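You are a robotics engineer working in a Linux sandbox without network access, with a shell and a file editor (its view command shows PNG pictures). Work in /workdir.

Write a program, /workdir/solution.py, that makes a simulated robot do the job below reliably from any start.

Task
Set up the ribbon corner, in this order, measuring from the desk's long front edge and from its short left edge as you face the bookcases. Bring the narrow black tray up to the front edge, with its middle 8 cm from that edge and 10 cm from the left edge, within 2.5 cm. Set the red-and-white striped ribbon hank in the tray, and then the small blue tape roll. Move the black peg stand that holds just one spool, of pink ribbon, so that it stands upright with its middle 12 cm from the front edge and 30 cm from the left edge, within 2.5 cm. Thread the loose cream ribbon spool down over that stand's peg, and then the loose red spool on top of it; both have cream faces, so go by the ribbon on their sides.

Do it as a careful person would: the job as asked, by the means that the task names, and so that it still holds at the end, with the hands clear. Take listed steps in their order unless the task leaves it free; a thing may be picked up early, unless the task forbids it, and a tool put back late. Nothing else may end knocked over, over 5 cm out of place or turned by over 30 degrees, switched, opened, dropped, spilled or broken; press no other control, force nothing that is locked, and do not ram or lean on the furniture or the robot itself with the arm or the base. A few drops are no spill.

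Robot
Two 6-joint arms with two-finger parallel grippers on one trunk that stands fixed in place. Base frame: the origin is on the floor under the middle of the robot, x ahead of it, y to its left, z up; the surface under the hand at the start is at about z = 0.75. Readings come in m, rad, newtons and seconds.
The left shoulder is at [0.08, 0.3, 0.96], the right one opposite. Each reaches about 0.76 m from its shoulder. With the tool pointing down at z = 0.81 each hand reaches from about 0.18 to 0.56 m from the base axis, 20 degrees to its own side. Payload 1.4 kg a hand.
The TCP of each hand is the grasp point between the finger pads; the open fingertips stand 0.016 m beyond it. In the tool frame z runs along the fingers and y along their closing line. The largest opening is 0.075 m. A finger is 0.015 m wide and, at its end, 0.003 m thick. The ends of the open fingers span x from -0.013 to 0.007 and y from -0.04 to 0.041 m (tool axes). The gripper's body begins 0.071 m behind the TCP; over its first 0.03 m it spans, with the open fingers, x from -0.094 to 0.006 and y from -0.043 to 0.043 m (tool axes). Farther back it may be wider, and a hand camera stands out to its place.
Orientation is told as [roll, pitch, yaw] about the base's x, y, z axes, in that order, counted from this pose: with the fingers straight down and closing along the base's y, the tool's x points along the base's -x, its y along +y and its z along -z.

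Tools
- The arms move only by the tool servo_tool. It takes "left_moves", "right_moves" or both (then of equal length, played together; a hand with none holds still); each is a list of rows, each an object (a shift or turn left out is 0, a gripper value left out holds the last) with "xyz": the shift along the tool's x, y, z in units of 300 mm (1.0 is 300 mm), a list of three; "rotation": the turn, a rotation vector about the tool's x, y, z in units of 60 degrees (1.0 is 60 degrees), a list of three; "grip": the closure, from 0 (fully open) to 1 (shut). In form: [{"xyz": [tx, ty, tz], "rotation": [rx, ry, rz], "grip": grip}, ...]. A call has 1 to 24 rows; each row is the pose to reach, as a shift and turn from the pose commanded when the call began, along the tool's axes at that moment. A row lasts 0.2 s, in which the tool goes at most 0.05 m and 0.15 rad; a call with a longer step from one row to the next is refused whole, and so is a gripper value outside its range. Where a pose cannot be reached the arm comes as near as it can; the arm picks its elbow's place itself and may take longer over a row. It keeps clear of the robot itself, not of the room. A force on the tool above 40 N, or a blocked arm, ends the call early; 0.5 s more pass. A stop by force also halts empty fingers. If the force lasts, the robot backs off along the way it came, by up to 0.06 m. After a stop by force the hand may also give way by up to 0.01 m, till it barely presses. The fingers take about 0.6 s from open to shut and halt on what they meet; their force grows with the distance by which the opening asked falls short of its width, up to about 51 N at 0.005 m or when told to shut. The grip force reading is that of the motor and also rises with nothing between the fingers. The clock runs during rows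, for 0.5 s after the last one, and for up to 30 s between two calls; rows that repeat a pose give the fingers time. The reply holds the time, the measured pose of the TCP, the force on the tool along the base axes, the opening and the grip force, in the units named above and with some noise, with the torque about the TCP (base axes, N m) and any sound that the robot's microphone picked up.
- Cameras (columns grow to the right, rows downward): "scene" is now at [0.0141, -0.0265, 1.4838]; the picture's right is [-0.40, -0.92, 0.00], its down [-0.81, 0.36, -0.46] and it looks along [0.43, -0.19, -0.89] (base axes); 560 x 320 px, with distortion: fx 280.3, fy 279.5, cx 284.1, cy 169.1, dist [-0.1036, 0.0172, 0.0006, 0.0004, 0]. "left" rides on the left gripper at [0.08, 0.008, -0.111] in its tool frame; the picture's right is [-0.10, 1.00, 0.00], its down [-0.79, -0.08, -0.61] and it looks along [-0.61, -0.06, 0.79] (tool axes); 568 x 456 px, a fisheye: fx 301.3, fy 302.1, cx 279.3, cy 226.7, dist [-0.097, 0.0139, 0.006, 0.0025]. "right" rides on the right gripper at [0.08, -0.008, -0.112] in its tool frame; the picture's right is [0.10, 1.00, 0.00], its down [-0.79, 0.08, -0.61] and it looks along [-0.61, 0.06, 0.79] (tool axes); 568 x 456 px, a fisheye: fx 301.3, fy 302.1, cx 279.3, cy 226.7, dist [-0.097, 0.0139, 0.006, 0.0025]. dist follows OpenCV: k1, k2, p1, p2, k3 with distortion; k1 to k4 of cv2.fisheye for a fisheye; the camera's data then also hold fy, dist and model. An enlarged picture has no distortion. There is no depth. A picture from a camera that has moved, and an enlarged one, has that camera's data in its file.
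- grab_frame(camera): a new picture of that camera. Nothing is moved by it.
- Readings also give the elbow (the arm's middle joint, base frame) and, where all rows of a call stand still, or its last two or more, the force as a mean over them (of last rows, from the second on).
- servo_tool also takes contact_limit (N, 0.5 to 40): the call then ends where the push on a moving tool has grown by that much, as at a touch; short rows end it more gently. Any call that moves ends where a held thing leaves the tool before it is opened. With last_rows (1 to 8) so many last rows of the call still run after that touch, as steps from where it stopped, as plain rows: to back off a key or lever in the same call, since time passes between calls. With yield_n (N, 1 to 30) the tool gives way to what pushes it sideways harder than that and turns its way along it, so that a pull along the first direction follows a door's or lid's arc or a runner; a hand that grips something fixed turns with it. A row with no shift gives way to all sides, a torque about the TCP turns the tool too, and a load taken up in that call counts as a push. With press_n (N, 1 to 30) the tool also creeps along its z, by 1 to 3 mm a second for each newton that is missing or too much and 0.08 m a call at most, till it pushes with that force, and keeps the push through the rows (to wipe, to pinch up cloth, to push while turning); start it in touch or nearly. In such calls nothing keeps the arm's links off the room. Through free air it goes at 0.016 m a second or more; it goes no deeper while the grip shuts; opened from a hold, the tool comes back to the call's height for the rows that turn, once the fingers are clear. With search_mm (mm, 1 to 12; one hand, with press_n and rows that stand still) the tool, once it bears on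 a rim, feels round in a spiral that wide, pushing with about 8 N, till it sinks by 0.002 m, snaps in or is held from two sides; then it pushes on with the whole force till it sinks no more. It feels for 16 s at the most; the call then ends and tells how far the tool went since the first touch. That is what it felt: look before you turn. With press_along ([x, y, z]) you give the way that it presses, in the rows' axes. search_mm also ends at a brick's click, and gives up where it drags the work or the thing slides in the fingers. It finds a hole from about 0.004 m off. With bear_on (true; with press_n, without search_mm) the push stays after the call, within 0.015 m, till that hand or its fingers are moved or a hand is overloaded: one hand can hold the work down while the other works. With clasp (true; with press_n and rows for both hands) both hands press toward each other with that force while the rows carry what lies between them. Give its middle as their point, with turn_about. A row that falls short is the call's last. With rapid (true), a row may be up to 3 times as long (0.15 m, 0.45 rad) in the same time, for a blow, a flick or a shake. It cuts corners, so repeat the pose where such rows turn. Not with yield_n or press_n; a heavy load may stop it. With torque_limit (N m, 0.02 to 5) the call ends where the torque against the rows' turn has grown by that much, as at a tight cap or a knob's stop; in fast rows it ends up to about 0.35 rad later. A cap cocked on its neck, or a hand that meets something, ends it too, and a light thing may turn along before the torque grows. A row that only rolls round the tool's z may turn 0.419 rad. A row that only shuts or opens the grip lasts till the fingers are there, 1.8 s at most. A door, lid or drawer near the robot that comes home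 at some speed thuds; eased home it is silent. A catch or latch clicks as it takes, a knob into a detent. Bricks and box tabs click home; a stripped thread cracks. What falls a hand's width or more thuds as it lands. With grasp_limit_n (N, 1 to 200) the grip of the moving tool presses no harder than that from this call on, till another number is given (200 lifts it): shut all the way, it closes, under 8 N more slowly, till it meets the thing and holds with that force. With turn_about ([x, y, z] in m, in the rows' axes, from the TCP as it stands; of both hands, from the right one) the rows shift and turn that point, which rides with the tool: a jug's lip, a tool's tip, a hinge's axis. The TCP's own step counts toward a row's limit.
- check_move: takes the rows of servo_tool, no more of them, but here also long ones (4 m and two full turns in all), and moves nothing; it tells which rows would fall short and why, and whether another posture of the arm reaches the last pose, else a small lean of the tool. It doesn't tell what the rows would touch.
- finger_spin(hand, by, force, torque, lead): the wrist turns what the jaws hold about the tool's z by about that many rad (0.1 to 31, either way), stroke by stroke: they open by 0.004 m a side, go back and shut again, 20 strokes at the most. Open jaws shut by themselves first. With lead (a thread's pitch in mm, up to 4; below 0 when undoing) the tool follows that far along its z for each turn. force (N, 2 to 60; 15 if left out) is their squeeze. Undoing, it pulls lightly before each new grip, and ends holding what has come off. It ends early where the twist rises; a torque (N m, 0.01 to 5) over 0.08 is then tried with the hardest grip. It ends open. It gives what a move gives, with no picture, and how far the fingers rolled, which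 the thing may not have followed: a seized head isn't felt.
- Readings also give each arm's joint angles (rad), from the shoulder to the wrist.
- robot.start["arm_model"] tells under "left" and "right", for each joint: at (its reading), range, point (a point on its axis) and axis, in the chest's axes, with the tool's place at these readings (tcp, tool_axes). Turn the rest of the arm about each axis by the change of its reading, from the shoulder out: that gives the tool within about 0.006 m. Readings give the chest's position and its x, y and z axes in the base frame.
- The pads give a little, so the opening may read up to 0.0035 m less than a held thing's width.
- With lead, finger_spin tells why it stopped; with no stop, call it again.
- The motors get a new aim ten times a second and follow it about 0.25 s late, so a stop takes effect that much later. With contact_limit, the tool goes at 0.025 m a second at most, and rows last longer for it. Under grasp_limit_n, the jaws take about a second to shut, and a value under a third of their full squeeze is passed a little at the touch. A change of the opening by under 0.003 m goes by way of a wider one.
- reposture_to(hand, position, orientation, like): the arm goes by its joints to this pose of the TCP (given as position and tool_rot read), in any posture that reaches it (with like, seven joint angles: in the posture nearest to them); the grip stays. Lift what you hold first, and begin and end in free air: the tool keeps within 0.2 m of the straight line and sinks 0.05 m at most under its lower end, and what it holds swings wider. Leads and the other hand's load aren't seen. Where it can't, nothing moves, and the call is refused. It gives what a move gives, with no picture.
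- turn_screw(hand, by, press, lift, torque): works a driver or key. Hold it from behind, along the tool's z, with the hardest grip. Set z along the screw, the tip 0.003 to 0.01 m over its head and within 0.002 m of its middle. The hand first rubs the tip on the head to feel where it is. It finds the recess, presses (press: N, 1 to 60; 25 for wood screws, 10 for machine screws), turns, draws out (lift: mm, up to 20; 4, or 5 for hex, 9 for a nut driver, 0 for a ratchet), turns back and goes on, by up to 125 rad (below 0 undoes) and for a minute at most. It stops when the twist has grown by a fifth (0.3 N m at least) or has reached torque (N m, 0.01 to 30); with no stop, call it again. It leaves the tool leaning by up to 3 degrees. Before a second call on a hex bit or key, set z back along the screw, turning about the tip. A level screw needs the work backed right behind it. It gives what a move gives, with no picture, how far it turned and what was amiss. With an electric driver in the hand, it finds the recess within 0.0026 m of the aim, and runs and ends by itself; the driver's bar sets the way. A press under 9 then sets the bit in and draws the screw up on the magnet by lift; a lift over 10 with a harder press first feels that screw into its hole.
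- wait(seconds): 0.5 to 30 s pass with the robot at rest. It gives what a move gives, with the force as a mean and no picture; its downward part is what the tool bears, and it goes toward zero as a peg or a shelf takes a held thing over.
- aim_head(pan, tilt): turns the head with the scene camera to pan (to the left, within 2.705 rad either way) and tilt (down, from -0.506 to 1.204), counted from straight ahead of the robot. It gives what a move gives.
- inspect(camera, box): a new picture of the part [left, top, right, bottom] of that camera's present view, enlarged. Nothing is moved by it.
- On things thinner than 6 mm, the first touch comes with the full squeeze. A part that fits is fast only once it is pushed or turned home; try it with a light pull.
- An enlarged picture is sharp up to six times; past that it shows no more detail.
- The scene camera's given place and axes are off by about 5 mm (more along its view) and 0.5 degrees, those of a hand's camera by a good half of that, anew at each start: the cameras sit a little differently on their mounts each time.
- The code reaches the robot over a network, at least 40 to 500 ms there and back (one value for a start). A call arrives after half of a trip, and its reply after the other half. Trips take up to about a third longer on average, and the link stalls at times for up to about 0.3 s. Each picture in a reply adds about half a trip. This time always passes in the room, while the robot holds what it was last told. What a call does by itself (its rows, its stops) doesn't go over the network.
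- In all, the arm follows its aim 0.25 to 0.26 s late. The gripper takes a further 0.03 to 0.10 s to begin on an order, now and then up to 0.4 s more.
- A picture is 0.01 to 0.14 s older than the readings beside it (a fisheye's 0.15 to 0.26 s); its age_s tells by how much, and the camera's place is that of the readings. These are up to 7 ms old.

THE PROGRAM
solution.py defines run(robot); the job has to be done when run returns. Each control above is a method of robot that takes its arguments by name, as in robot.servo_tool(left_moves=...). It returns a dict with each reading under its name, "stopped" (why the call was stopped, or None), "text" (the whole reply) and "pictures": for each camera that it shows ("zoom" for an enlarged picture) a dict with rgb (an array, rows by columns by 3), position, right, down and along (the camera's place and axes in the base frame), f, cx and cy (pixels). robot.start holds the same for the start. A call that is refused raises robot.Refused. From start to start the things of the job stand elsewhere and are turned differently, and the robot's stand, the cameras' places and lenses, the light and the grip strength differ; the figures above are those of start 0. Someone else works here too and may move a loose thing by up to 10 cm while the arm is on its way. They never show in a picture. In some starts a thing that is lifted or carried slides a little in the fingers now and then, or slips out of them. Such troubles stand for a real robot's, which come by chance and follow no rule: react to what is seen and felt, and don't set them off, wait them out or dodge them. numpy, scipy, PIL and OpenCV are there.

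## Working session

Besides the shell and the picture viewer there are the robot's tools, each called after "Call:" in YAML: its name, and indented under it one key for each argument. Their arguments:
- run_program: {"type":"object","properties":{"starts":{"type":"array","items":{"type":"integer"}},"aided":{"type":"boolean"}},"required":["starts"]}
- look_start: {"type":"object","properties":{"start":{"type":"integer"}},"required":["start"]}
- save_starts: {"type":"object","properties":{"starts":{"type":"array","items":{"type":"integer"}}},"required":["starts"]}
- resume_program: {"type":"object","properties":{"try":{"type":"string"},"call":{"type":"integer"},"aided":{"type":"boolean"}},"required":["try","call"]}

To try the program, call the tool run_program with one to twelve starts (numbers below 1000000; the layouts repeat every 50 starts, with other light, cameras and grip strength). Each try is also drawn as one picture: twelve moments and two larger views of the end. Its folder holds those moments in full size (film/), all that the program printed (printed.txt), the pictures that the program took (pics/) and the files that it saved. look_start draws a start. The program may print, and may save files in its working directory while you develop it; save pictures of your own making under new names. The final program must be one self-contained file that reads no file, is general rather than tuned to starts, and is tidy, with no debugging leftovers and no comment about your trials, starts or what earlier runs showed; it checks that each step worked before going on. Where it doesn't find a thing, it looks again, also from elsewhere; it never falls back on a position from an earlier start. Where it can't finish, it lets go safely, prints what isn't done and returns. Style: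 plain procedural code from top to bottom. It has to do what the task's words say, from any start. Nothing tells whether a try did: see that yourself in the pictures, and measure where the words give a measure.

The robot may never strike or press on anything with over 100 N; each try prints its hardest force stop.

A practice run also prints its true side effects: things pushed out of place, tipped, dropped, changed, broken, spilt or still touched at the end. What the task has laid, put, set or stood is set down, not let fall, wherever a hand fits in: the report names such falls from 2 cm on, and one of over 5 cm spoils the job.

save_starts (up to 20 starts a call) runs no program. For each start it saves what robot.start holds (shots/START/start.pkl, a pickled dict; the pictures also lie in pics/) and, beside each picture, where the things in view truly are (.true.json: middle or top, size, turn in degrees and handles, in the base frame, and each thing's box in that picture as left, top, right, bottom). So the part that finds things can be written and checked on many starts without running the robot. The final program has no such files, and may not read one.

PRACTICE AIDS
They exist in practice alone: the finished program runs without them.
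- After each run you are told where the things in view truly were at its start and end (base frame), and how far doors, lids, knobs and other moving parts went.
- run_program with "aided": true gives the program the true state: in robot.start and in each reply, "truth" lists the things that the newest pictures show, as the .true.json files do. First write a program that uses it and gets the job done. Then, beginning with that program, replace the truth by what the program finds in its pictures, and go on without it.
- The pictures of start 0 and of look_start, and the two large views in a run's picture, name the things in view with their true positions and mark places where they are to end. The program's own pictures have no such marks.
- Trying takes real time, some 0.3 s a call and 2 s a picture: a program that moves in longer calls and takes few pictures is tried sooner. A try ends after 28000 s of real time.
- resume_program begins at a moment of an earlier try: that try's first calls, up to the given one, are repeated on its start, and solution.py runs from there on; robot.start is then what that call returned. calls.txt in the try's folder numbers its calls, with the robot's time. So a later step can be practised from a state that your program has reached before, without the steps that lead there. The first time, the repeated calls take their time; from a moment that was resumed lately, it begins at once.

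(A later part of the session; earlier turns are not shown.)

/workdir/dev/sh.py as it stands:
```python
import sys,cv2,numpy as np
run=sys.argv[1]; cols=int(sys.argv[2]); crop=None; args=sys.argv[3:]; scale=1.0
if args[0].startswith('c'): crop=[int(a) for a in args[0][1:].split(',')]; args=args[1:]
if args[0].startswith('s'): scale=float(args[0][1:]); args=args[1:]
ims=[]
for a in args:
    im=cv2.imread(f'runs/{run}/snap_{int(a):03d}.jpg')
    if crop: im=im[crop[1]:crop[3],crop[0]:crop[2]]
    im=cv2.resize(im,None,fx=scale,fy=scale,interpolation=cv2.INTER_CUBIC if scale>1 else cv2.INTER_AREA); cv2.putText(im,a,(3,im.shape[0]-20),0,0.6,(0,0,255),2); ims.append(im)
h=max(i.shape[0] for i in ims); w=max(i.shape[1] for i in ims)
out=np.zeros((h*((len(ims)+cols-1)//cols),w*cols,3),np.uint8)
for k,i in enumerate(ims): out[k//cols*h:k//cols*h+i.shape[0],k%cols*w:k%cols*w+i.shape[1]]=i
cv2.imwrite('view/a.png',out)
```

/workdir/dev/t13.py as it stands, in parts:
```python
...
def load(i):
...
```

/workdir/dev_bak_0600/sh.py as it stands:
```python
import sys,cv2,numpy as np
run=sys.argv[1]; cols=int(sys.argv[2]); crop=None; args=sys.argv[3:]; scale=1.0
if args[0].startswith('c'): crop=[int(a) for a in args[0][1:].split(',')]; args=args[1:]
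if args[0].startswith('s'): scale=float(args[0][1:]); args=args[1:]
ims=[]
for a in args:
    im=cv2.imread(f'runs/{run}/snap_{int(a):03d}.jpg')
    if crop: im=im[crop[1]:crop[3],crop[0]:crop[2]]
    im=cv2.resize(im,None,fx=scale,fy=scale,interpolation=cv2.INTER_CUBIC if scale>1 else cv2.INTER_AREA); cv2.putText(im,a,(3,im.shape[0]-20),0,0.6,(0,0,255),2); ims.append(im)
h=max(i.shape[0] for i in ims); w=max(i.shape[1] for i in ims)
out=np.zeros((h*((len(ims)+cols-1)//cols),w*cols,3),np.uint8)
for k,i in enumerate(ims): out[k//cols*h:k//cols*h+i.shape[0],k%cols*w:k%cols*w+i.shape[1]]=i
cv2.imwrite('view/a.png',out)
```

Call:
run_program:
  starts: [84,61,86,6,9,10,14,15]

```text
start 84: the program ran to its end; ended at 371 s after 314 calls; force stops 0; side effects: none; picture: runs/029_start84/film.png
truly, at the start (base frame, m): ribbon tray middle [0.635, 0.078, 0.758], turned 0.0 degrees; white packing desk middle [0.805, -0.9, 0.375], turned -90.0 degrees; striped ribbon hank middle [0.61, 0.237, 0.757], turned -178.0 degrees; ribbon tray top [0.635, 0.078, 0.754], turned 0.0 degrees; washi tape roll middle [0.537, 0.088, 0.758], turned 158.0 degrees; tall ribbon stand middle [0.562, -0.095, 0.82], turned 175.0 degrees; ribbon spool middle [0.54, -0.18, 0.762], turned -90.0 degrees; ribbon spool middle [0.437, -0.193, 0.762], turned 178.0 degrees; sheet of tissue paper middle [0.455, -0.39, 0.75], its own corners [[0.355, -0.265, 0.75], [0.355, -0.515, 0.75], [0.555, -0.515, 0.75], [0.555, -0.265, 0.75]], 100% lying open; ribbon spool middle [0.562, -0.095, 0.77], turned 175.0 degrees; flat yellow parcel middle [0.753, -0.428, 0.757], turned -32.0 degrees; flat pink parcel middle [0.758, -0.434, 0.764], turned -31.0 degrees; bubble wrap sheet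 middle [0.749, -0.445, 0.752], turned -90.0 degrees; small filled mailer middle [0.798, -0.427, 0.833], turned -90.0 degrees
truly, at the end (base frame, m): ribbon tray middle [0.41, 0.155, 0.758], turned 1.0 degrees; white packing desk middle [0.805, -0.9, 0.375], turned -90.0 degrees; striped ribbon hank middle [0.41, 0.156, 0.761], turned -178.0 degrees; ribbon tray top [0.41, 0.155, 0.754], turned 1.0 degrees; washi tape roll middle [0.411, 0.113, 0.762], turned -158.0 degrees; tall ribbon stand middle [0.447, -0.049, 0.82], turned 175.0 degrees; ribbon spool middle [0.448, -0.048, 0.793], turned -75.0 degrees; ribbon spool middle [0.448, -0.049, 0.816], turned 178.0 degrees; sheet of tissue paper middle [0.455, -0.39, 0.75], its own corners [[0.355, -0.265, 0.75], [0.355, -0.515, 0.75], [0.555, -0.515, 0.75], [0.555, -0.265, 0.75]], 100% lying open; ribbon spool middle [0.447, -0.049, 0.77], turned 175.0 degrees
The ribbon corner is set up.

start 61: the program ran to its end; ended at 378 s after 309 calls; force stops 0; side effects: none; picture: runs/029_start61/film.png
truly, at the start (base frame, m): ribbon tray middle [0.676, 0.092, 0.758], turned 0.0 degrees; white packing desk middle [0.805, -0.85, 0.375], turned -90.0 degrees; striped ribbon hank middle [0.524, 0.236, 0.757], turned 142.0 degrees; ribbon tray top [0.676, 0.092, 0.754], turned 0.0 degrees; washi tape roll middle [0.421, 0.037, 0.758], turned 97.0 degrees; tall ribbon stand middle [0.608, -0.033, 0.82], turned -98.0 degrees; ribbon spool middle [0.582, -0.141, 0.762], turned -50.0 degrees; ribbon spool middle [0.385, -0.099, 0.762], turned 147.0 degrees; sheet of tissue paper middle [0.455, -0.34, 0.75], its own corners [[0.355, -0.215, 0.75], [0.355, -0.465, 0.75], [0.555, -0.465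, 0.75], [0.555, -0.215, 0.75]], 100% lying open; ribbon spool middle [0.608, -0.033, 0.77], turned -98.0 degrees; flat yellow parcel middle [0.753, -0.378, 0.757], turned -32.0 degrees; flat pink parcel middle [0.758, -0.384, 0.764], turned -31.0 degrees; bubble wrap sheet middle [0.749, -0.395, 0.752], turned -90.0 degrees; small filled mailer middle [0.798, -0.377, 0.833], turned -90.0 degrees
truly, at the end (base frame, m): ribbon tray middle [0.414, 0.194, 0.758], turned 2.0 degrees; white packing desk middle [0.805, -0.85, 0.375], turned -90.0 degrees; striped ribbon hank middle [0.415, 0.193, 0.761], turned 3.0 degrees; ribbon tray top [0.414, 0.194, 0.754], turned 2.0 degrees; washi tape roll middle [0.412, 0.239, 0.762], turned 100.0 degrees; tall ribbon stand middle [0.451, -0.006, 0.82], turned -102.0 degrees; ribbon spool middle [0.452, -0.006, 0.793], turned -35.0 degrees; ribbon spool middle [0.451, -0.006, 0.816], turned 150.0 degrees; sheet of tissue paper middle [0.455, -0.34, 0.75], its own corners [[0.355, -0.215, 0.75], [0.355, -0.465, 0.75], [0.555, -0.465, 0.75], [0.555, -0.215, 0.75]], 100% lying open; order card middle [0.63, -0.665, 0.75], turned -90.0 degrees
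The ribbon corner is set up.

start 86: the program ran to its end; ended at 354 s after 326 calls; force stops 0; side effects: none; picture: runs/029_start86/film.png
truly, at the start (base frame, m): ribbon tray middle [0.664, 0.105, 0.758], turned 0.0 degrees; white packing desk middle [0.805, -0.9, 0.375], turned -90.0 degrees; striped ribbon hank middle [0.587, 0.157, 0.757], turned -54.0 degrees; ribbon tray top [0.664, 0.105, 0.754], turned 0.0 degrees; washi tape roll middle [0.563, 0.021, 0.758], turned 103.0 degrees; tall ribbon stand middle [0.614, -0.071, 0.82], turned 90.0 degrees; ribbon spool middle [0.575, -0.189, 0.762], turned -28.0 degrees; ribbon spool middle [0.379, -0.186, 0.762], turned -6.0 degrees; sheet of tissue paper middle [0.455, -0.39, 0.75], its own corners [[0.355, -0.265, 0.75], [0.355, -0.515, 0.75], [0.555, -0.515, 0.75], [0.555, -0.265, 0.75]], 100% lying open; ribbon spool middle [0.614, -0.071, 0.77], turned 90.0 degrees; flat yellow parcel middle [0.753, -0.428, 0.757], turned -32.0 degrees; flat pink parcel middle [0.758, -0.434, 0.764], turned -31.0 degrees; bubble wrap sheet middle [0.749, -0.445, 0.752], turned -90.0 degrees; small filled mailer middle [0.798, -0.427, 0.833], turned -90.0 degrees
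truly, at the end (base frame, m): ribbon tray middle [0.424, 0.144, 0.758], turned 1.0 degrees; white packing desk middle [0.805, -0.9, 0.375], turned -90.0 degrees; striped ribbon hank middle [0.424, 0.146, 0.761], turned -179.0 degrees; ribbon tray top [0.424, 0.144, 0.754], turned 1.0 degrees; washi tape roll middle [0.424, 0.1, 0.762], turned 133.0 degrees; tall ribbon stand middle [0.447, -0.052, 0.82], turned 90.0 degrees; ribbon spool middle [0.448, -0.053, 0.793], turned 1.0 degrees; ribbon spool middle [0.447, -0.053, 0.816], turned -1.0 degrees; sheet of tissue paper middle [0.455, -0.39, 0.75], its own corners [[0.355, -0.265, 0.75], [0.355, -0.515, 0.75], [0.555, -0.515, 0.75], [0.555, -0.265, 0.75]], 100% lying open; ribbon spool middle [0.447, -0.052, 0.77], turned 90.0 degrees; order card middle [0.63, -0.715, 0.75], turned -90.0 degrees; flat yellow parcel middle [0.753, -0.428, 0.757], turned -32.0 degrees; flat pink parcel middle [0.758, -0.434, 0.764], turned -31.0 degrees
Trying again: the tray has been moved
The ribbon corner is set up.

start 6: the program ran to its end; ended at 349 s after 302 calls; force stops 0; side effects: none; picture: runs/029_start6/film.png
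truly, at the start (base frame, m): ribbon tray middle [0.681, 0.082, 0.758], turned 0.0 degrees; white packing desk middle [0.755, -0.95, 0.375], turned -90.0 degrees; striped ribbon hank middle [0.553, 0.162, 0.757], turned -148.0 degrees; ribbon tray top [0.681, 0.082, 0.754], turned 0.0 degrees; washi tape roll middle [0.501, 0.012, 0.758], turned 100.0 degrees; tall ribbon stand middle [0.52, -0.096, 0.82], turned -139.0 degrees; ribbon spool middle [0.498, -0.215, 0.762], turned -9.0 degrees; ribbon spool middle [0.388, -0.209, 0.762], turned 171.0 degrees; sheet of tissue paper middle [0.405, -0.44, 0.75], its own corners [[0.305, -0.315, 0.75], [0.305, -0.565, 0.75], [0.505, -0.565, 0.75], [0.505, -0.315, 0.75]], 100% lying open; ribbon spool middle [0.52, -0.096, 0.77], turned -139.0 degrees; flat yellow parcel middle [0.703, -0.478, 0.757], turned -32.0 degrees; flat pink parcel middle [0.708, -0.484, 0.764], turned -31.0 degrees; bubble wrap sheet middle [0.699, -0.495, 0.752], turned -90.0 degrees; small filled mailer middle [0.748, -0.477, 0.833], turned -90.0 degrees; crumpled filled mailer middle [0.826, -0.288, 0.85], turned -90.0 degrees
truly, at the end (base frame, m): ribbon tray middle [0.359, 0.101, 0.758], turned 2.0 degrees; white packing desk middle [0.755, -0.95, 0.375], turned -90.0 degrees; striped ribbon hank middle [0.359, 0.101, 0.761], turned -178.0 degrees; ribbon tray top [0.359, 0.101, 0.754], turned 2.0 degrees; washi tape roll middle [0.357, 0.145, 0.762], turned 102.0 degrees; tall ribbon stand middle [0.397, -0.097, 0.82], turned -139.0 degrees; ribbon spool middle [0.398, -0.097, 0.793], turned -9.0 degrees; ribbon spool middle [0.397, -0.097, 0.816], turned 171.0 degrees; sheet of tissue paper middle [0.405, -0.44, 0.75], its own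 corners [[0.305, -0.315, 0.75], [0.305, -0.565, 0.75], [0.505, -0.565, 0.75], [0.505, -0.315, 0.75]], 100% lying open; ribbon spool middle [0.397, -0.097, 0.77], turned -139.0 degrees; flat yellow parcel middle [0.703, -0.478, 0.757], turned -32.0 degrees; flat pink parcel middle [0.708, -0.484, 0.764], turned -31.0 degrees; bubble wrap sheet middle [0.699, -0.495, 0.752], turned -90.0 degrees; small filled mailer middle [0.748, -0.477, 0.833], turned -90.0 degrees
The ribbon corner is set up.

start 9: the program ran to its end; ended at 313 s after 295 calls; force stops 0; side effects: none; picture: runs/029_start9/film.png
truly, at the start (base frame, m): ribbon tray middle [0.542, 0.234, 0.758], turned 0.0 degrees; white packing desk middle [0.755, -0.85, 0.375], turned -90.0 degrees; striped ribbon hank middle [0.469, 0.252, 0.757], turned 34.0 degrees; ribbon tray top [0.542, 0.234, 0.754], turned 0.0 degrees; washi tape roll middle [0.429, 0.047, 0.758], turned 14.0 degrees; tall ribbon stand middle [0.557, -0.023, 0.82], turned -46.0 degrees; ribbon spool middle [0.536, -0.137, 0.762], turned 7.0 degrees; ribbon spool middle [0.427, -0.132, 0.762], turned -55.0 degrees; sheet of tissue paper middle [0.405, -0.34, 0.75], its own corners [[0.305, -0.215, 0.75], [0.305, -0.465, 0.75], [0.505, -0.465, 0.75], [0.505, -0.215, 0.75]], 100% lying open; ribbon spool middle [0.557, -0.023, 0.77], turned -46.0 degrees; flat yellow parcel middle [0.703, -0.378, 0.757], turned -32.0 degrees; flat pink parcel middle [0.708, -0.384, 0.764], turned -31.0 degrees; bubble wrap sheet middle [0.699, -0.395, 0.752], turned -90.0 degrees; small filled mailer middle [0.748, -0.377, 0.833], turned -90.0 degrees; order card middle [0.58, -0.665, 0.75], turned -90.0 degrees; crumpled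 filled mailer middle [0.826, -0.188, 0.85], turned -90.0 degrees
truly, at the end (base frame, m): ribbon tray middle [0.358, 0.197, 0.758], turned 0.0 degrees; white packing desk middle [0.755, -0.85, 0.375], turned -90.0 degrees; striped ribbon hank middle [0.357, 0.198, 0.761], turned 0.0 degrees; ribbon tray top [0.358, 0.197, 0.754], turned 0.0 degrees; washi tape roll middle [0.358, 0.153, 0.762], turned 14.0 degrees; tall ribbon stand middle [0.397, 0.001, 0.82], turned -45.0 degrees; ribbon spool middle [0.398, 0.001, 0.793], turned 37.0 degrees; ribbon spool middle [0.398, 0.001, 0.816], turned -61.0 degrees; sheet of tissue paper middle [0.405, -0.34, 0.75], its own corners [[0.305, -0.215, 0.75], [0.305, -0.465, 0.75], [0.505, -0.465, 0.75], [0.505, -0.215, 0.75]], 100% lying open; order card middle [0.58, -0.665, 0.75], turned -90.0 degrees; flat yellow parcel middle [0.703, -0.378, 0.757], turned -32.0 degrees; flat pink parcel middle [0.708, -0.384, 0.764], turned -31.0 degrees; bubble wrap sheet middle [0.699, -0.395, 0.752], turned -90.0 degrees; small filled mailer middle [0.748, -0.377, 0.833], turned -90.0 degrees; ribbon spool middle [0.397, 0.001, 0.77], turned -45.0 degrees
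The ribbon corner is set up.

start 10: the program ran to its end; ended at 513 s after 328 calls; force stops 0; side effects: none; picture: runs/029_start10/film.png
truly, at the start (base frame, m): ribbon tray middle [0.663, 0.075, 0.758], turned 0.0 degrees; white packing desk middle [0.755, -0.85, 0.375], turned -90.0 degrees; striped ribbon hank middle [0.505, 0.259, 0.757], turned 17.0 degrees; ribbon tray top [0.663, 0.075, 0.754], turned 0.0 degrees; washi tape roll middle [0.595, 0.166, 0.758], turned -75.0 degrees; tall ribbon stand middle [0.552, -0.001, 0.82], turned -71.0 degrees; ribbon spool middle [0.52, -0.137, 0.762], turned -99.0 degrees; ribbon spool middle [0.365, -0.099, 0.762], turned 166.0 degrees; sheet of tissue paper middle [0.405, -0.34, 0.75], its own corners [[0.305, -0.215, 0.75], [0.305, -0.465, 0.75], [0.505, -0.465, 0.75], [0.505, -0.215, 0.75]], 100% lying open; flat yellow parcel middle [0.703, -0.378, 0.757], turned -32.0 degrees; flat pink parcel middle [0.708, -0.384, 0.764], turned -31.0 degrees; bubble wrap sheet middle [0.699, -0.395, 0.752], turned -90.0 degrees; ribbon spool middle [0.552, -0.001, 0.77], turned -71.0 degrees; small filled mailer middle [0.748, -0.377, 0.833], turned -90.0 degrees; order card middle [0.58, -0.665, 0.75], turned -90.0 degrees; crumpled filled mailer middle [0.826, -0.188, 0.85], turned -90.0 degrees
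truly, at the end (base frame, m): ribbon tray middle [0.369, 0.196, 0.758], turned 1.0 degrees; white packing desk middle [0.755, -0.85, 0.375], turned -90.0 degrees; striped ribbon hank middle [0.369, 0.196, 0.761], turned 1.0 degrees; ribbon tray top [0.369, 0.196, 0.754], turned 1.0 degrees; washi tape roll middle [0.367, 0.24, 0.762], turned -88.0 degrees; tall ribbon stand middle [0.399, 0.003, 0.82], turned -72.0 degrees; ribbon spool middle [0.4, 0.003, 0.793], turned -98.0 degrees; ribbon spool middle [0.399, 0.004, 0.816], turned 167.0 degrees; sheet of tissue paper middle [0.405, -0.34, 0.75], its own corners [[0.305, -0.215, 0.75], [0.305, -0.465, 0.75], [0.505, -0.465, 0.75], [0.505, -0.215, 0.75]], 100% lying open; order card middle [0.58, -0.665, 0.75], turned -90.0 degrees; flat yellow parcel middle [0.703, -0.378, 0.757], turned -32.0 degrees; flat pink parcel middle [0.708, -0.384, 0.764], turned -31.0 degrees; bubble wrap sheet middle [0.699, -0.395, 0.752], turned -90.0 degrees; small filled mailer middle [0.748, -0.377, 0.833], turned -90.0 degrees
Trying again: the tray may have been moved
The ribbon corner is set up.

start 14: the program ran to its end; ended at 388 s after 292 calls; force stops 2, the hardest at 40 N; side effects: striped ribbon tipped; striped ribbon on the floor; striped ribbon was dropped, not set down; picture: runs/029_start14/film.png
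truly, at the start (base frame, m): ribbon tray middle [0.568, 0.056, 0.758], turned 0.0 degrees; white packing desk middle [0.805, -0.9, 0.375], turned -90.0 degrees; striped ribbon hank middle [0.621, 0.212, 0.757], turned 122.0 degrees; ribbon tray top [0.568, 0.056, 0.754], turned 0.0 degrees; washi tape roll middle [0.437, -0.023, 0.758], turned -103.0 degrees; tall ribbon stand middle [0.571, -0.078, 0.82], turned -171.0 degrees; ribbon spool middle [0.532, -0.213, 0.762], turned 126.0 degrees; ribbon spool middle [0.425, -0.183, 0.762], turned -111.0 degrees; sheet of tissue paper middle [0.455, -0.39, 0.75], its own corners [[0.355, -0.265, 0.75], [0.355, -0.515, 0.75], [0.555, -0.515, 0.75], [0.555, -0.265, 0.75]], 100% lying open; ribbon spool middle [0.571, -0.078, 0.77], turned -171.0 degrees; flat yellow parcel middle [0.753, -0.428, 0.757], turned -32.0 degrees; flat pink parcel middle [0.758, -0.434, 0.764], turned -31.0 degrees; bubble wrap sheet middle [0.749, -0.445, 0.752], turned -90.0 degrees; small filled mailer middle [0.798, -0.427, 0.833], turned -90.0 degrees
truly, at the end (base frame, m): ribbon tray middle [0.412, 0.145, 0.758], turned 1.0 degrees; white packing desk middle [0.805, -0.9, 0.375], turned -90.0 degrees; striped ribbon hank middle [0.475, 0.245, 0.013], turned -158.0 degrees; ribbon tray top [0.412, 0.145, 0.754], turned 1.0 degrees; washi tape roll middle [0.437, -0.023, 0.758], turned -103.0 degrees; tall ribbon stand middle [0.571, -0.078, 0.82], turned -171.0 degrees; ribbon spool middle [0.532, -0.213, 0.762], turned 126.0 degrees; ribbon spool middle [0.425, -0.183, 0.762], turned -111.0 degrees; sheet of tissue paper middle [0.455, -0.39, 0.75], its own corners [[0.355, -0.265, 0.75], [0.355, -0.515, 0.75], [0.555, -0.515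, 0.75], [0.555, -0.265, 0.75]], 100% lying open; order card middle [0.63, -0.715, 0.75], turned -90.0 degrees
Trying again: the hank is not where it was
Trying again: the hank may have been moved
Trying again: the hank is not where it was
Trying again: the hank is not where it was
Trying again: the hank is not where it was
Trying again: the hank is not where it was
Trying again: the hank is not where it was
Trying again: the hank has been moved
Trying again: the hank is not where it was
Trying again: the hank is not where it was
Trying again: the hank may have been moved
Trying again: the hank has been moved
Trying again: the left hand was stopped: stopped in row 13 (left hand): the arm was blocked; the commanded pose is now the measured one
Trying again: the left hand was stopped: stopped in row 2 (left hand): the force on the tool passed its limit at 40 N (the readings are from after the stop); the commanded pose is now the measured one
Trying again: the left hand was stopped: stopped in row 13 (left hand): the arm was blocked; the commanded pose is now the measured one
Trying again: the left hand was stopped: stopped in row 7 (left hand): the force on the tool passed its limit at 40 N (the readings are from after the stop); the commanded pose is now the measured one
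Trying again: the hank is not where it was
Trying again: no hand can take the hank
Trying again: no hand can take the hank
Trying again: no hand can take the hank
Trying again: no hand can take the hank
Not done: hank, roll, stand, cream spool, red spool

start 15: the program ran to its end; ended at 463 s after 383 calls; force stops 0; side effects: none; picture: runs/029_start15/film.png
truly, at the start (base frame, m): ribbon tray middle [0.678, 0.144, 0.758], turned 0.0 degrees; white packing desk middle [0.755, -0.9, 0.375], turned -90.0 degrees; striped ribbon hank middle [0.536, 0.229, 0.757], turned -129.0 degrees; ribbon tray top [0.678, 0.144, 0.754], turned 0.0 degrees; washi tape roll middle [0.444, 0.021, 0.758], turned -151.0 degrees; tall ribbon stand middle [0.536, -0.055, 0.82], turned -120.0 degrees; ribbon spool middle [0.515, -0.165, 0.762], turned -161.0 degrees; ribbon spool middle [0.341, -0.148, 0.762], turned 82.0 degrees; sheet of tissue paper middle [0.405, -0.39, 0.75], its own corners [[0.305, -0.265, 0.75], [0.305, -0.515, 0.75], [0.505, -0.515, 0.75], [0.505, -0.265, 0.75]], 100% lying open; ribbon spool middle [0.536, -0.055, 0.77], turned -120.0 degrees; flat yellow parcel middle [0.703, -0.428, 0.757], turned -32.0 degrees; flat pink parcel middle [0.708, -0.434, 0.764], turned -31.0 degrees; bubble wrap sheet middle [0.699, -0.445, 0.752], turned -90.0 degrees; small filled mailer middle [0.748, -0.427, 0.833], turned -90.0 degrees; crumpled filled mailer middle [0.826, -0.238, 0.85], turned -90.0 degrees
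truly, at the end (base frame, m): ribbon tray middle [0.354, 0.154, 0.758], turned -2.0 degrees; white packing desk middle [0.755, -0.9, 0.375], turned -90.0 degrees; striped ribbon hank middle [0.355, 0.155, 0.761], turned 178.0 degrees; ribbon tray top [0.354, 0.154, 0.754], turned -2.0 degrees; washi tape roll middle [0.353, 0.11, 0.762], turned -154.0 degrees; tall ribbon stand middle [0.397, -0.048, 0.82], turned -119.0 degrees; ribbon spool middle [0.397, -0.049, 0.793], turned -161.0 degrees; ribbon spool middle [0.397, -0.049, 0.816], turned 82.0 degrees; sheet of tissue paper middle [0.405, -0.39, 0.75], its own corners [[0.305, -0.265, 0.75], [0.305, -0.515, 0.75], [0.505, -0.515, 0.75], [0.505, -0.265, 0.75]], 100% lying open; flat yellow parcel middle [0.703, -0.428, 0.757], turned -32.0 degrees; flat pink parcel middle [0.708, -0.434, 0.764], turned -31.0 degrees; order card middle [0.58, -0.715, 0.75], turned -90.0 degrees; bubble wrap sheet middle [0.699, -0.445, 0.752], turned -90.0 degrees; ribbon spool middle [0.397, -0.048, 0.77], turned -119.0 degrees; small filled mailer middle [0.748, -0.427, 0.833], turned -90.0 degrees
Trying again: the tray may have been moved
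Trying again: the tray is not where it was
Trying again: the tray is not where it was
Trying again: row 1 steps farther than a row can; nothing moved
Trying again: the tray is not where it was
Trying again: the tray is not where it was
Trying again: the tray is not where it was
Trying again: the tray is not where it was
Trying again: row 1 steps farther than a row can; nothing moved
Trying again: the tray is not where it was
Trying again: row 1 steps farther than a row can; nothing moved
Trying again: the tray is not where it was
Trying again: the tray is not where it was
Trying again: the tray is not where it was
Trying again: row 1 steps farther than a row can; nothing moved
Trying again: the tray may have been moved
The ribbon corner is set up.
```

```bash
cd /workdir && awk '/STEP hank/{f=1} f' runs/029_start14/dev_log.txt | grep -v "  = [src]\|mount\|snap .* \(stand\|spool\|roll\) \|lower\|settle" | cut -c1-190 | head -170
```

```text
  45.3 STEP hank
  45.3  plan hank: cost 3.26 left pick [0.617 0.21  0.773 0.533 0.489 0.   ] place [ 0.411  0.148  0.777 -1.567  0.489  0.   ] width 0.047
  45.3  travel left to [0.617 0.21  0.822 0.533 0.489 0.   ] z=0.921 stops=2 cost=0.92
  51.3     snap 10 hank 0.07
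  51.3   look left: [] shift 2 errors [-0.7 -0.5  0.2 -3.9  0.3 -0.5] [-18.4   8.6  -0.5]
  51.3     snap 11 hank 0.00
  51.3   look left: [] shift 1 errors [-0.7 -0.5  0.2 -3.9  0.3 -0.5] [-18.4   8.6  -0.5]
  51.3 SETBACK the hank is not where it was
  51.3  travel left to [ 0.33  0.43  0.92 -0.   -0.    0.  ] z=0.920 stops=2 cost=0.69
  57.6     snap 12 tray 1.00
  57.6     snap 12 hank 0.94
  57.6 REVIEW agreed=True []
  57.6   = tray [0.4112 0.1462 0.7582] yaw 0.2 rel [ 0.0816 -0.1041]
  57.6   = hank [0.6182 0.2109 0.7575] yaw 120.9 rel [ 0.2883 -0.0385]
  57.6 STEP hank
  57.6  plan hank: cost 3.34 left pick [0.617 0.21  0.773 0.54  0.489 0.   ] place [ 0.411  0.148  0.777 -1.568  0.489  0.   ] width 0.047
  57.6  travel left to [0.617 0.21  0.822 0.54  0.489 0.   ] z=0.927 stops=2 cost=1.25
  63.7     snap 13 hank 0.58
  63.7    rel hank [64.  24.2 82. ] zoom=False
  63.7    hank: tilt [0. 0.] pos [ 26.5 -10.8  28.1] rows=5 chi=13
  63.7   look left: ['hank'] shift 35 errors [-1.3 -2.7 -0.9 -5.2  0.3 -0.2] [-13.9   9.4  -0.4]
  63.7 SETBACK the hank may have been moved
  63.7  travel left to [ 0.33  0.43  0.92 -0.   -0.    0.  ] z=0.920 stops=2 cost=0.38
  69.4     snap 14 tray 1.00
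  69.4     snap 14 hank 0.95
  69.4 REVIEW agreed=True []
  69.4   = tray [0.4112 0.1461 0.7582] yaw 0.2 rel [ 0.0816 -0.1041]
  69.4   = hank [0.6183 0.2109 0.7575] yaw 120.8 rel [ 0.2884 -0.0384]
  69.4 STEP hank
  69.4  plan hank: cost 2.68 left pick [0.617 0.21  0.773 0.537 0.489 0.   ] place [ 0.411  0.148  0.777 -1.568  0.489  0.   ] width 0.047
  69.4  travel left to [0.617 0.21  0.822 0.537 0.489 0.   ] z=0.926 stops=2 cost=0.77
  75.3     snap 15 hank 0.76
  75.3    rel hank [37.7  3.3 63.8] zoom=False
  75.3    hank: tilt [-0.  0.] pos [ 1.5 -1.6  4.9] rows=5 chi=3
  75.3   look left: ['hank'] shift 4 errors [-1.3 -3.  -1.1 -5.1  0.3 -0.2] [-14.2   9.1  -0.4]
  76.9     snap 16 hank 0.00
  76.9   look left: [] shift 0 errors [-1.3 -3.  -1.1 -5.1  0.3 -0.2] [-14.2   9.1  -0.4]
  76.9     snap 17 hank 0.00
  76.9   look left: [] shift 0 errors [-1.3 -3.  -1.1 -5.1  0.3 -0.2] [-14.2   9.1  -0.4]
  76.9 SETBACK the hank is not where it was
  76.9  travel left to [ 0.33  0.43  0.92 -0.   -0.    0.  ] z=0.920 stops=2 cost=0.37
  83.0     snap 18 tray 1.00
  83.0     snap 18 hank 0.95
  83.0 REVIEW agreed=True []
  83.0   = tray [0.4112 0.1461 0.7582] yaw 0.2 rel [ 0.0816 -0.1041]
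  83.0   = hank [0.6182 0.2109 0.7575] yaw 120.8 rel [ 0.2883 -0.0384]
  83.0 STEP hank
  83.0  plan hank: cost 2.72 left pick [0.617 0.21  0.773 0.538 0.489 0.   ] place [ 0.411  0.148  0.777 -1.568  0.489  0.   ] width 0.047
  83.0  travel left to [0.617 0.21  0.822 0.538 0.489 0.   ] z=0.925 stops=2 cost=0.75
  88.8     snap 19 hank 0.66
  88.8    rel hank [45.5  4.8 68. ] zoom=False
  88.8    hank: tilt [-0. -0.] pos [11.1  0.5  9.4] rows=5 chi=9
  88.8   look left: ['hank'] shift 11 errors [-1.2 -3.7 -1.5 -5.5  0.4 -0.1] [-12.    9.4  -0.3]
  90.4     snap 20 hank 0.00
  90.4   look left: [] shift 0 errors [-1.2 -3.7 -1.5 -5.5  0.4 -0.1] [-12.    9.4  -0.3]
  90.4     snap 21 hank 0.00
  90.4   look left: [] shift 0 errors [-1.2 -3.7 -1.5 -5.5  0.4 -0.1] [-12.    9.4  -0.3]
  90.4 SETBACK the hank is not where it was
  90.4  travel left to [ 0.33  0.43  0.92 -0.   -0.    0.  ] z=0.920 stops=2 cost=0.37
  96.4     snap 22 tray 1.00
  96.4     snap 22 hank 0.94
  96.4 REVIEW agreed=True []
  96.4   = tray [0.4113 0.1461 0.7582] yaw 0.2 rel [ 0.0816 -0.1041]
  96.4   = hank [0.6181 0.2108 0.7575] yaw 120.6 rel [ 0.2882 -0.0385]
  96.4 STEP hank
  96.4  plan hank: cost 2.38 left pick [0.617 0.21  0.773 0.535 0.489 0.   ] place [ 0.411  0.148  0.777 -1.567  0.489  0.   ] width 0.047
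  96.4  travel left to [0.617 0.21  0.822 0.535 0.489 0.   ] z=0.929 stops=2 cost=0.69
 102.3     snap 23 hank 0.00
 102.3   look left: [] shift 0 errors [-1.2 -3.7 -1.5 -5.5  0.4 -0.1] [-12.    9.4  -0.3]
 102.3     snap 24 hank 0.00
 102.3   look left: [] shift 0 errors [-1.2 -3.7 -1.5 -5.5  0.4 -0.1] [-12.    9.4  -0.3]
 102.3 SETBACK the hank is not where it was
 102.3  travel left to [ 0.33  0.43  0.92 -0.   -0.    0.  ] z=0.920 stops=2 cost=0.41
 108.3     snap 25 tray 1.00
 108.3     snap 25 hank 0.95
 108.3 REVIEW agreed=True []
 108.3   = tray [0.4111 0.1461 0.7582] yaw 0.2 rel [ 0.0815 -0.1041]
 108.3   = hank [0.618  0.2108 0.7575] yaw 120.4 rel [ 0.2881 -0.0385]
 108.3 STEP hank
 108.3  plan hank: cost 2.34 left pick [0.617 0.21  0.773 0.531 0.489 0.   ] place [ 0.411  0.148  0.777 -1.568  0.489  0.   ] width 0.047
 108.3  travel left to [0.617 0.21  0.822 0.531 0.489 0.   ] z=0.924 stops=2 cost=0.54
 114.2     snap 26 hank 0.00
 114.2   look left: [] shift 0 errors [-1.2 -3.7 -1.5 -5.5  0.4 -0.1] [-12.    9.4  -0.3]
 114.2     snap 27 hank 0.00
 114.2   look left: [] shift 0 errors [-1.2 -3.7 -1.5 -5.5  0.4 -0.1] [-12.    9.4  -0.3]
 114.2 SETBACK the hank is not where it was
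 114.2  travel left to [ 0.33  0.43  0.92 -0.   -0.    0.  ] z=0.920 stops=2 cost=0.42
 120.2     snap 28 tray 1.00
 120.2     snap 28 hank 0.95
 120.2 REVIEW agreed=True []
 120.2   = tray [0.4112 0.1461 0.7582] yaw 0.2 rel [ 0.0816 -0.1041]
 120.2   = hank [0.6182 0.2108 0.7575] yaw 120.8 rel [ 0.2882 -0.0385]
 120.2 STEP hank
 120.2  plan hank: cost 2.40 left pick [0.617 0.21  0.773 0.537 0.489 0.   ] place [ 0.411  0.148  0.777 -1.568  0.489  0.   ] width 0.047
 120.2  travel left to [0.617 0.21  0.822 0.537 0.489 0.   ] z=0.926 stops=2 cost=0.62
 126.1     snap 29 hank 0.00
 126.1   look left: [] shift 0 errors [-1.2 -3.7 -1.5 -5.5  0.4 -0.1] [-12.    9.4  -0.3]
 126.1     snap 30 hank 0.00
 126.1   look left: [] shift 0 errors [-1.2 -3.7 -1.5 -5.5  0.4 -0.1] [-12.    9.4  -0.3]
 126.1 SETBACK the hank is not where it was
 126.1  travel left to [ 0.33  0.43  0.92 -0.   -0.    0.  ] z=0.920 stops=2 cost=0.38
 132.1     snap 31 tray 1.00
 132.1     snap 31 hank 0.95
 132.1 REVIEW agreed=True []
 132.1   = tray [0.4112 0.1461 0.7582] yaw 0.2 rel [ 0.0816 -0.1041]
 132.1   = hank [0.6182 0.2108 0.7575] yaw 120.8 rel [ 0.2883 -0.0385]
 132.1 STEP hank
 132.1  plan hank: cost 2.42 left pick [0.617 0.21  0.773 0.538 0.489 0.   ] place [ 0.411  0.148  0.777 -1.568  0.489  0.   ] width 0.047
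 132.1  travel left to [0.617 0.21  0.822 0.538 0.489 0.   ] z=0.926 stops=2 cost=0.63
 138.1     snap 32 hank 0.69
 138.1    rel hank [  3.  -15.5  44.8] zoom=False
 138.1    hank: tilt [0. 0.] pos [-31.1   5.1 -36. ] rows=3 chi=29
 138.1   look left: ['hank'] shift 0 errors [-1.2 -3.7 -1.5 -5.5  0.4 -0.1] [-12.    9.4  -0.3]
 138.1 SETBACK the hank has been moved
 138.1  travel left to [ 0.33  0.43  0.92 -0.   -0.    0.  ] z=0.920 stops=2 cost=0.44
 143.9     snap 33 tray 1.00
 143.9     snap 33 hank 0.96
 143.9 REVIEW agreed=False [('hank', 31)]
 143.9   = tray [0.4113 0.1461 0.7582] yaw 0.2 rel [ 0.0816 -0.1041]
 143.9   = hank [0.6181 0.2108 0.7575] yaw 120.8 rel [ 0.2882 -0.0385]
 143.9 STEP hank
 143.9  plan hank: cost 2.41 left pick [0.617 0.21  0.773 0.538 0.489 0.   ] place [ 0.411  0.148  0.777 -1.567  0.489  0.   ] width 0.047
 143.9  travel left to [0.617 0.21  0.822 0.538 0.489 0.   ] z=0.923 stops=2 cost=0.55
 149.6     snap 34 hank 0.72
 149.6    rel hank [27.1 -2.7 57.4] zoom=False
 149.6    hank: tilt [-0.  0.] pos [-4.   1.  -0.3] rows=5 chi=0
 149.6   look left: ['hank'] shift 5 errors [-1.2 -3.7 -1.4 -5.2  0.4 -0.2] [-13.6   9.7  -0.2]
 151.0     snap 35 hank 0.00
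 151.0   look left: [] shift 0 errors [-1.2 -3.7 -1.4 -5.2  0.4 -0.2] [-13.6   9.7  -0.2]
 151.0     snap 36 hank 0.00
 151.0   look left: [] shift 0 errors [-1.2 -3.7 -1.4 -5.2  0.4 -0.2] [-13.6   9.7  -0.2]
 151.0 SETBACK the hank is not where it was
 151.0  travel left to [ 0.33  0.43  0.92 -0.   -0.    0.  ] z=0.920 stops=2 cost=0.38
 156.9     snap 37 tray 1.00
 156.9     snap 37 hank 0.94
 156.9 REVIEW agreed=True []
 156.9   = tray [0.4112 0.1462 0.7582] yaw 0.2 rel [ 0.0816 -0.1041]
 156.9   = hank [0.6181 0.2108 0.7575] yaw 120.9 rel [ 0.2882 -0.0385]
 156.9 STEP hank
 156.9  plan hank: cost 2.64 left pick [0.617 0.21  0.773 0.54  0.489 0.   ] place [ 0.411  0.148  0.777 -1.568  0.489  0.   ] width 0.047
 156.9  travel left to [0.617 0.21  0.822 0.54  0.489 0.   ] z=0.926 stops=2 cost=0.72
 162.9     snap 38 hank 0.65
 162.9    rel hank [51.4 15.  61.2] zoom=False
 162.9    hank: tilt [-0.  0.] pos [22.7 -5.2 16. ] rows=3 chi=16
 162.9   look left: ['hank'] shift 14 errors [-1.2 -5.  -1.7 -4.9  0.4 -0.3] [-11.9   9.4   0.2]
 164.5     snap 39 hank 0.00
 164.5   look left: [] shift 0 errors [-1.2 -5.  -1.7 -4.9  0.4 -0.3] [-11.9   9.4   0.2]
 164.5     snap 40 hank 0.00
 164.5   look left: [] shift 0 errors [-1.2 -5.  -1.7 -4.9  0.4 -0.3] [-11.9   9.4   0.2]
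 164.5 SETBACK the hank is not where it was
 164.5  travel left to [ 0.33  0.43  0.92 -0.   -0.    0.  ] z=0.920 stops=2 cost=0.36
 171.0     snap 41 tray 1.00
 171.0     snap 41 hank 0.95
 171.0 REVIEW agreed=False [('hank', 17)]
 171.0   = tray [0.4113 0.1461 0.7582] yaw 0.2 rel [ 0.0816 -0.1041]
 171.0   = hank [0.6183 0.2108 0.7575] yaw 121.0 rel [ 0.2884 -0.0385]
 171.0 STEP hank
 171.0  plan hank: cost 2.67 left pick [0.617 0.21  0.773 0.54  0.489 0.   ] place [ 0.411  0.148  0.777 -1.567  0.489  0.   ] width 0.047
 171.0  travel left to [0.617 0.21  0.822 0.54  0.489 0.   ] z=0.919 stops=2 cost=0.55
 176.6     snap 42 hank 0.76
 176.6    rel hank [24.7 -5.4 59. ] zoom=False
 176.6    hank: tilt [0. 0.] pos [-19.8   3.9 -26.6] rows=5 chi=10
 176.6   look left: ['hank'] shift 30 errors [-1.2 -2.  -0.  -4.4  0.4 -0.2] [-17.1  10.2  -0.5]
 176.6 SETBACK the hank may have been moved
 176.6  travel left to [ 0.33  0.43  0.92 -0.   -0.    0.  ] z=0.920 stops=2 cost=0.59
 182.8     snap 43 tray 1.00
 182.8     snap 43 hank 0.96
 182.8 REVIEW agreed=True []
 182.8   = tray [0.4112 0.1462 0.7582] yaw 0.2 rel [ 0.0816 -0.104 ]
 182.8   = hank [0.6181 0.2108 0.7575] yaw 121.1 rel [ 0.2882 -0.0385]
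```

```bash
cd /workdir && grep -v "  = [shcr]\|mount\|snap .* \(stand\|spool\|roll\|hank\) \|lower\|settle" runs/029_start15/dev_log.txt | cut -c1-190 | head -100
```

```text
   7.3 desk raw [0.28  0.261] 0.000 closer (array([0.279, 0.259]), np.float64(0.0))
   7.3     snap 1 found tray
   7.3     snap 1 found stand
   7.3     snap 1 found roll
   7.3     snap 1 found hank
   7.3     snap 1 found spool
   7.3   redness 0.538551926612854
   7.3     snap 1 found spool
   7.3   redness -0.031207367777824402
   7.3 REVIEW agreed=True []
   7.3   = tray [0.6807 0.1527 0.7582] yaw -0.6 rel [ 0.4017 -0.1063]
   7.3 STEP tray
   7.3  plan tray: cost 1.30 left pick [ 0.667  0.219  0.774 -0.01   0.663  0.   ] place [ 0.345  0.225  0.774 -0.     0.663  0.   ] width 0.0025
   7.3  travel left to [ 0.667  0.219  0.823 -0.01   0.663  0.   ] z=0.921 stops=2 cost=0.40
  15.0     snap 2 tray 1.00
  15.0    rel tray [126.  -70.1 144.8] zoom=False
  15.0    tray: tilt [-1.3 -7.1] pos [39.1  5.4 44.3] rows=5 chi=3
  15.0   look left: ['tray'] shift 50 errors [ 1.  -2.8 -2.3 -1.5 -0.   0.2] [-0.5  1.4  0.1]
  15.0 SETBACK the tray may have been moved
  15.0  travel left to [ 0.33  0.43  0.92 -0.   -0.    0.  ] z=0.955 stops=2 cost=0.40
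  20.1     snap 3 tray 1.00
  20.1 REVIEW agreed=True []
  20.1   = tray [0.6807 0.1527 0.7582] yaw -0.6 rel [ 0.4017 -0.1063]
  20.1 STEP tray
  20.1  plan tray: cost 1.40 left pick [ 0.667  0.219  0.774 -0.01   0.663  0.   ] place [ 0.345  0.225  0.774 -0.     0.663  0.   ] width 0.0025
  20.1  travel left to [ 0.667  0.219  0.823 -0.01   0.663  0.   ] z=0.920 stops=2 cost=0.40
  25.6     snap 4 tray 0.00
  25.6   look left: [] shift 0 errors [ 1.  -2.8 -2.3 -1.5 -0.   0.2] [-0.5  1.4  0.1]
  25.6     snap 5 tray 0.00
  25.6   look left: [] shift 0 errors [ 1.  -2.8 -2.3 -1.5 -0.   0.2] [-0.5  1.4  0.1]
  25.6 SETBACK the tray is not where it was
  25.6  travel left to [ 0.33  0.43  0.92 -0.   -0.    0.  ] z=0.920 stops=2 cost=0.40
  31.1     snap 6 tray 1.00
  31.1 REVIEW agreed=True []
  31.1   = tray [0.6807 0.1526 0.7582] yaw -0.6 rel [ 0.4017 -0.1064]
  31.1 STEP tray
  31.1  plan tray: cost 1.40 left pick [ 0.667  0.219  0.774 -0.01   0.663  0.   ] place [ 0.345  0.225  0.774 -0.     0.663  0.   ] width 0.0025
  31.1  travel left to [ 0.667  0.219  0.823 -0.01   0.663  0.   ] z=0.922 stops=2 cost=0.40
  36.4     snap 7 tray 0.07
  36.4   look left: [] shift 0 errors [ 1.  -2.8 -2.3 -1.5 -0.   0.2] [-0.5  1.4  0.1]
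  36.4     snap 8 tray 0.08
  36.4   look left: [] shift 0 errors [ 1.  -2.8 -2.3 -1.5 -0.   0.2] [-0.5  1.4  0.1]
  36.4 SETBACK the tray is not where it was
  36.4  travel left to [ 0.33  0.43  0.92 -0.   -0.    0.  ] z=0.920 stops=2 cost=0.40
  36.4 SETBACK row 1 steps farther than a row can; nothing moved
  36.4  travel left to [ 0.33  0.43  0.92 -0.   -0.    0.  ] z=0.920 stops=2 cost=0.40
  43.0     snap 9 tray 1.00
  43.0 REVIEW agreed=True []
  43.0   = tray [0.6807 0.1527 0.7582] yaw -0.6 rel [ 0.4017 -0.1063]
  43.0 STEP tray
  43.0  plan tray: cost 1.40 left pick [ 0.667  0.219  0.774 -0.01   0.663  0.   ] place [ 0.345  0.225  0.774 -0.     0.663  0.   ] width 0.0025
  43.0  travel left to [ 0.667  0.219  0.823 -0.01   0.663  0.   ] z=0.922 stops=2 cost=0.40
  48.5     snap 10 tray 0.01
  48.5   look left: [] shift 0 errors [ 1.  -2.8 -2.3 -1.5 -0.   0.2] [-0.5  1.4  0.1]
  48.5     snap 11 tray 0.01
  48.5   look left: [] shift 0 errors [ 1.  -2.8 -2.3 -1.5 -0.   0.2] [-0.5  1.4  0.1]
  48.5 SETBACK the tray is not where it was
  48.5  travel left to [ 0.33  0.43  0.92 -0.   -0.    0.  ] z=0.920 stops=2 cost=0.40
  55.2     snap 12 tray 1.00
  55.2 REVIEW agreed=True []
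  55.2   = tray [0.6807 0.1527 0.7582] yaw -0.6 rel [ 0.4017 -0.1063]
  55.2 STEP tray
  55.2  plan tray: cost 1.40 left pick [ 0.667  0.219  0.774 -0.01   0.663  0.   ] place [ 0.345  0.225  0.774 -0.     0.663  0.   ] width 0.0025
  55.2  travel left to [ 0.667  0.219  0.823 -0.01   0.663  0.   ] z=0.919 stops=2 cost=0.40
  60.6     snap 13 tray 0.10
  60.6   look left: [] shift 0 errors [ 1.  -2.8 -2.3 -1.5 -0.   0.2] [-0.5  1.4  0.1]
  60.6     snap 14 tray 0.00
  60.6   look left: [] shift 0 errors [ 1.  -2.8 -2.3 -1.5 -0.   0.2] [-0.5  1.4  0.1]
  60.6 SETBACK the tray is not where it was
  60.6  travel left to [ 0.33  0.43  0.92 -0.   -0.    0.  ] z=0.920 stops=2 cost=0.40
  67.3     snap 15 tray 1.00
  67.3 REVIEW agreed=True []
  67.3   = tray [0.6807 0.1527 0.7582] yaw -0.6 rel [ 0.4017 -0.1063]
  67.3 STEP tray
  67.3  plan tray: cost 1.40 left pick [ 0.667  0.219  0.774 -0.01   0.663  0.   ] place [ 0.345  0.225  0.774 -0.     0.663  0.   ] width 0.0025
  67.3  travel left to [ 0.667  0.219  0.823 -0.01   0.663  0.   ] z=0.921 stops=2 cost=0.40
  72.7     snap 16 tray 0.07
  72.7   look left: [] shift 0 errors [ 1.  -2.8 -2.3 -1.5 -0.   0.2] [-0.5  1.4  0.1]
  72.7     snap 17 tray 0.00
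  72.7   look left: [] shift 0 errors [ 1.  -2.8 -2.3 -1.5 -0.   0.2] [-0.5  1.4  0.1]
  72.7 SETBACK the tray is not where it was
  72.7  travel left to [ 0.33  0.43  0.92 -0.   -0.    0.  ] z=0.920 stops=2 cost=0.40
  79.3     snap 18 tray 1.00
  79.3 REVIEW agreed=True []
  79.3   = tray [0.6807 0.1527 0.7582] yaw -0.6 rel [ 0.4017 -0.1063]
  79.3 STEP tray
  79.3  plan tray: cost 1.40 left pick [ 0.667  0.219  0.774 -0.01   0.663  0.   ] place [ 0.345  0.225  0.774 -0.     0.663  0.   ] width 0.0025
  79.3  travel left to [ 0.667  0.219  0.823 -0.01   0.663  0.   ] z=0.921 stops=2 cost=0.40
  84.7     snap 19 tray 0.00
  84.7   look left: [] shift 0 errors [ 1.  -2.8 -2.3 -1.5 -0.   0.2] [-0.5  1.4  0.1]
  84.7     snap 20 tray 0.00
  84.7   look left: [] shift 0 errors [ 1.  -2.8 -2.3 -1.5 -0.   0.2] [-0.5  1.4  0.1]
  84.7 SETBACK the tray is not where it was
  84.7  travel left to [ 0.33  0.43  0.92 -0.   -0.    0.  ] z=0.920 stops=2 cost=0.40
  84.7 SETBACK row 1 steps farther than a row can; nothing moved
  84.7  travel left to [ 0.33  0.43  0.92 -0.   -0.    0.  ] z=0.920 stops=2 cost=0.40
  91.3     snap 21 tray 1.00
  91.3 REVIEW agreed=True []
  91.3   = tray [0.6807 0.1527 0.7582] yaw -0.6 rel [ 0.4017 -0.1063]
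  91.3 STEP tray
```

```bash
cd /workdir && head -30 runs/029_start15/calls.txt | cut -c1-260; python3 dev/sh.py 029_start15 3 s0.75 2 4 5 7 8 10; for f in $(ls runs/029_start15/pics/*_left.json | head -8); do python3 -c "
import json,sys;d=json.load(open('$f'));print('$f'[-14:],d['position'],d['along'],d.get('age_s'))"; done
```

```text
1 1.2 s servo_tool
2 3.0 s servo_tool
3 4.2 s servo_tool
4 6.0 s servo_tool
5 7.3 s aim_head
6 7.4 s grab_frame
7 7.9 s inspect
8 8.3 s inspect
9 15.0 s servo_tool
10 15.1 s grab_frame
11 18.9 s servo_tool
12 20.1 s servo_tool
13 20.2 s inspect
14 24.2 s servo_tool
15 25.6 s servo_tool
16 25.7 s grab_frame
17 25.9 s grab_frame
18 27.5 s servo_tool
19 31.1 s servo_tool
20 31.2 s inspect
21 35.0 s servo_tool
22 36.4 s servo_tool
23 36.5 s grab_frame
24 36.7 s grab_frame
25 38.4 s servo_tool
26 42.0 s servo_tool
27 43.0 s servo_tool
28 43.1 s inspect
29 47.0 s servo_tool
30 48.5 s servo_tool
/000_left.json [0.315, 0.31, 1.0041] [0.5955, -0.0533, -0.8016] 0.195
/012_left.json [0.532, 0.2264, 0.951] [0.9531, -0.0781, -0.2924] 0.183
/020_left.json [0.5174, 0.2215, 0.8411] [0.9456, -0.086, -0.3136] 0.18
/021_left.json [0.5184, 0.221, 0.8421] [0.9466, -0.0861, -0.3107] 0.191
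/029_left.json [0.5168, 0.2223, 0.8332] [0.9369, -0.0729, -0.3418] 0.198
/030_left.json [0.5171, 0.2223, 0.8337] [0.9375, -0.073, -0.3402] 0.175
/040_left.json [0.515, 0.222, 0.8317] [0.9318, -0.0775, -0.3543] 0.196
/041_left.json [0.5188, 0.2214, 0.8352] [0.9374, -0.0784, -0.3394] 0.184
```

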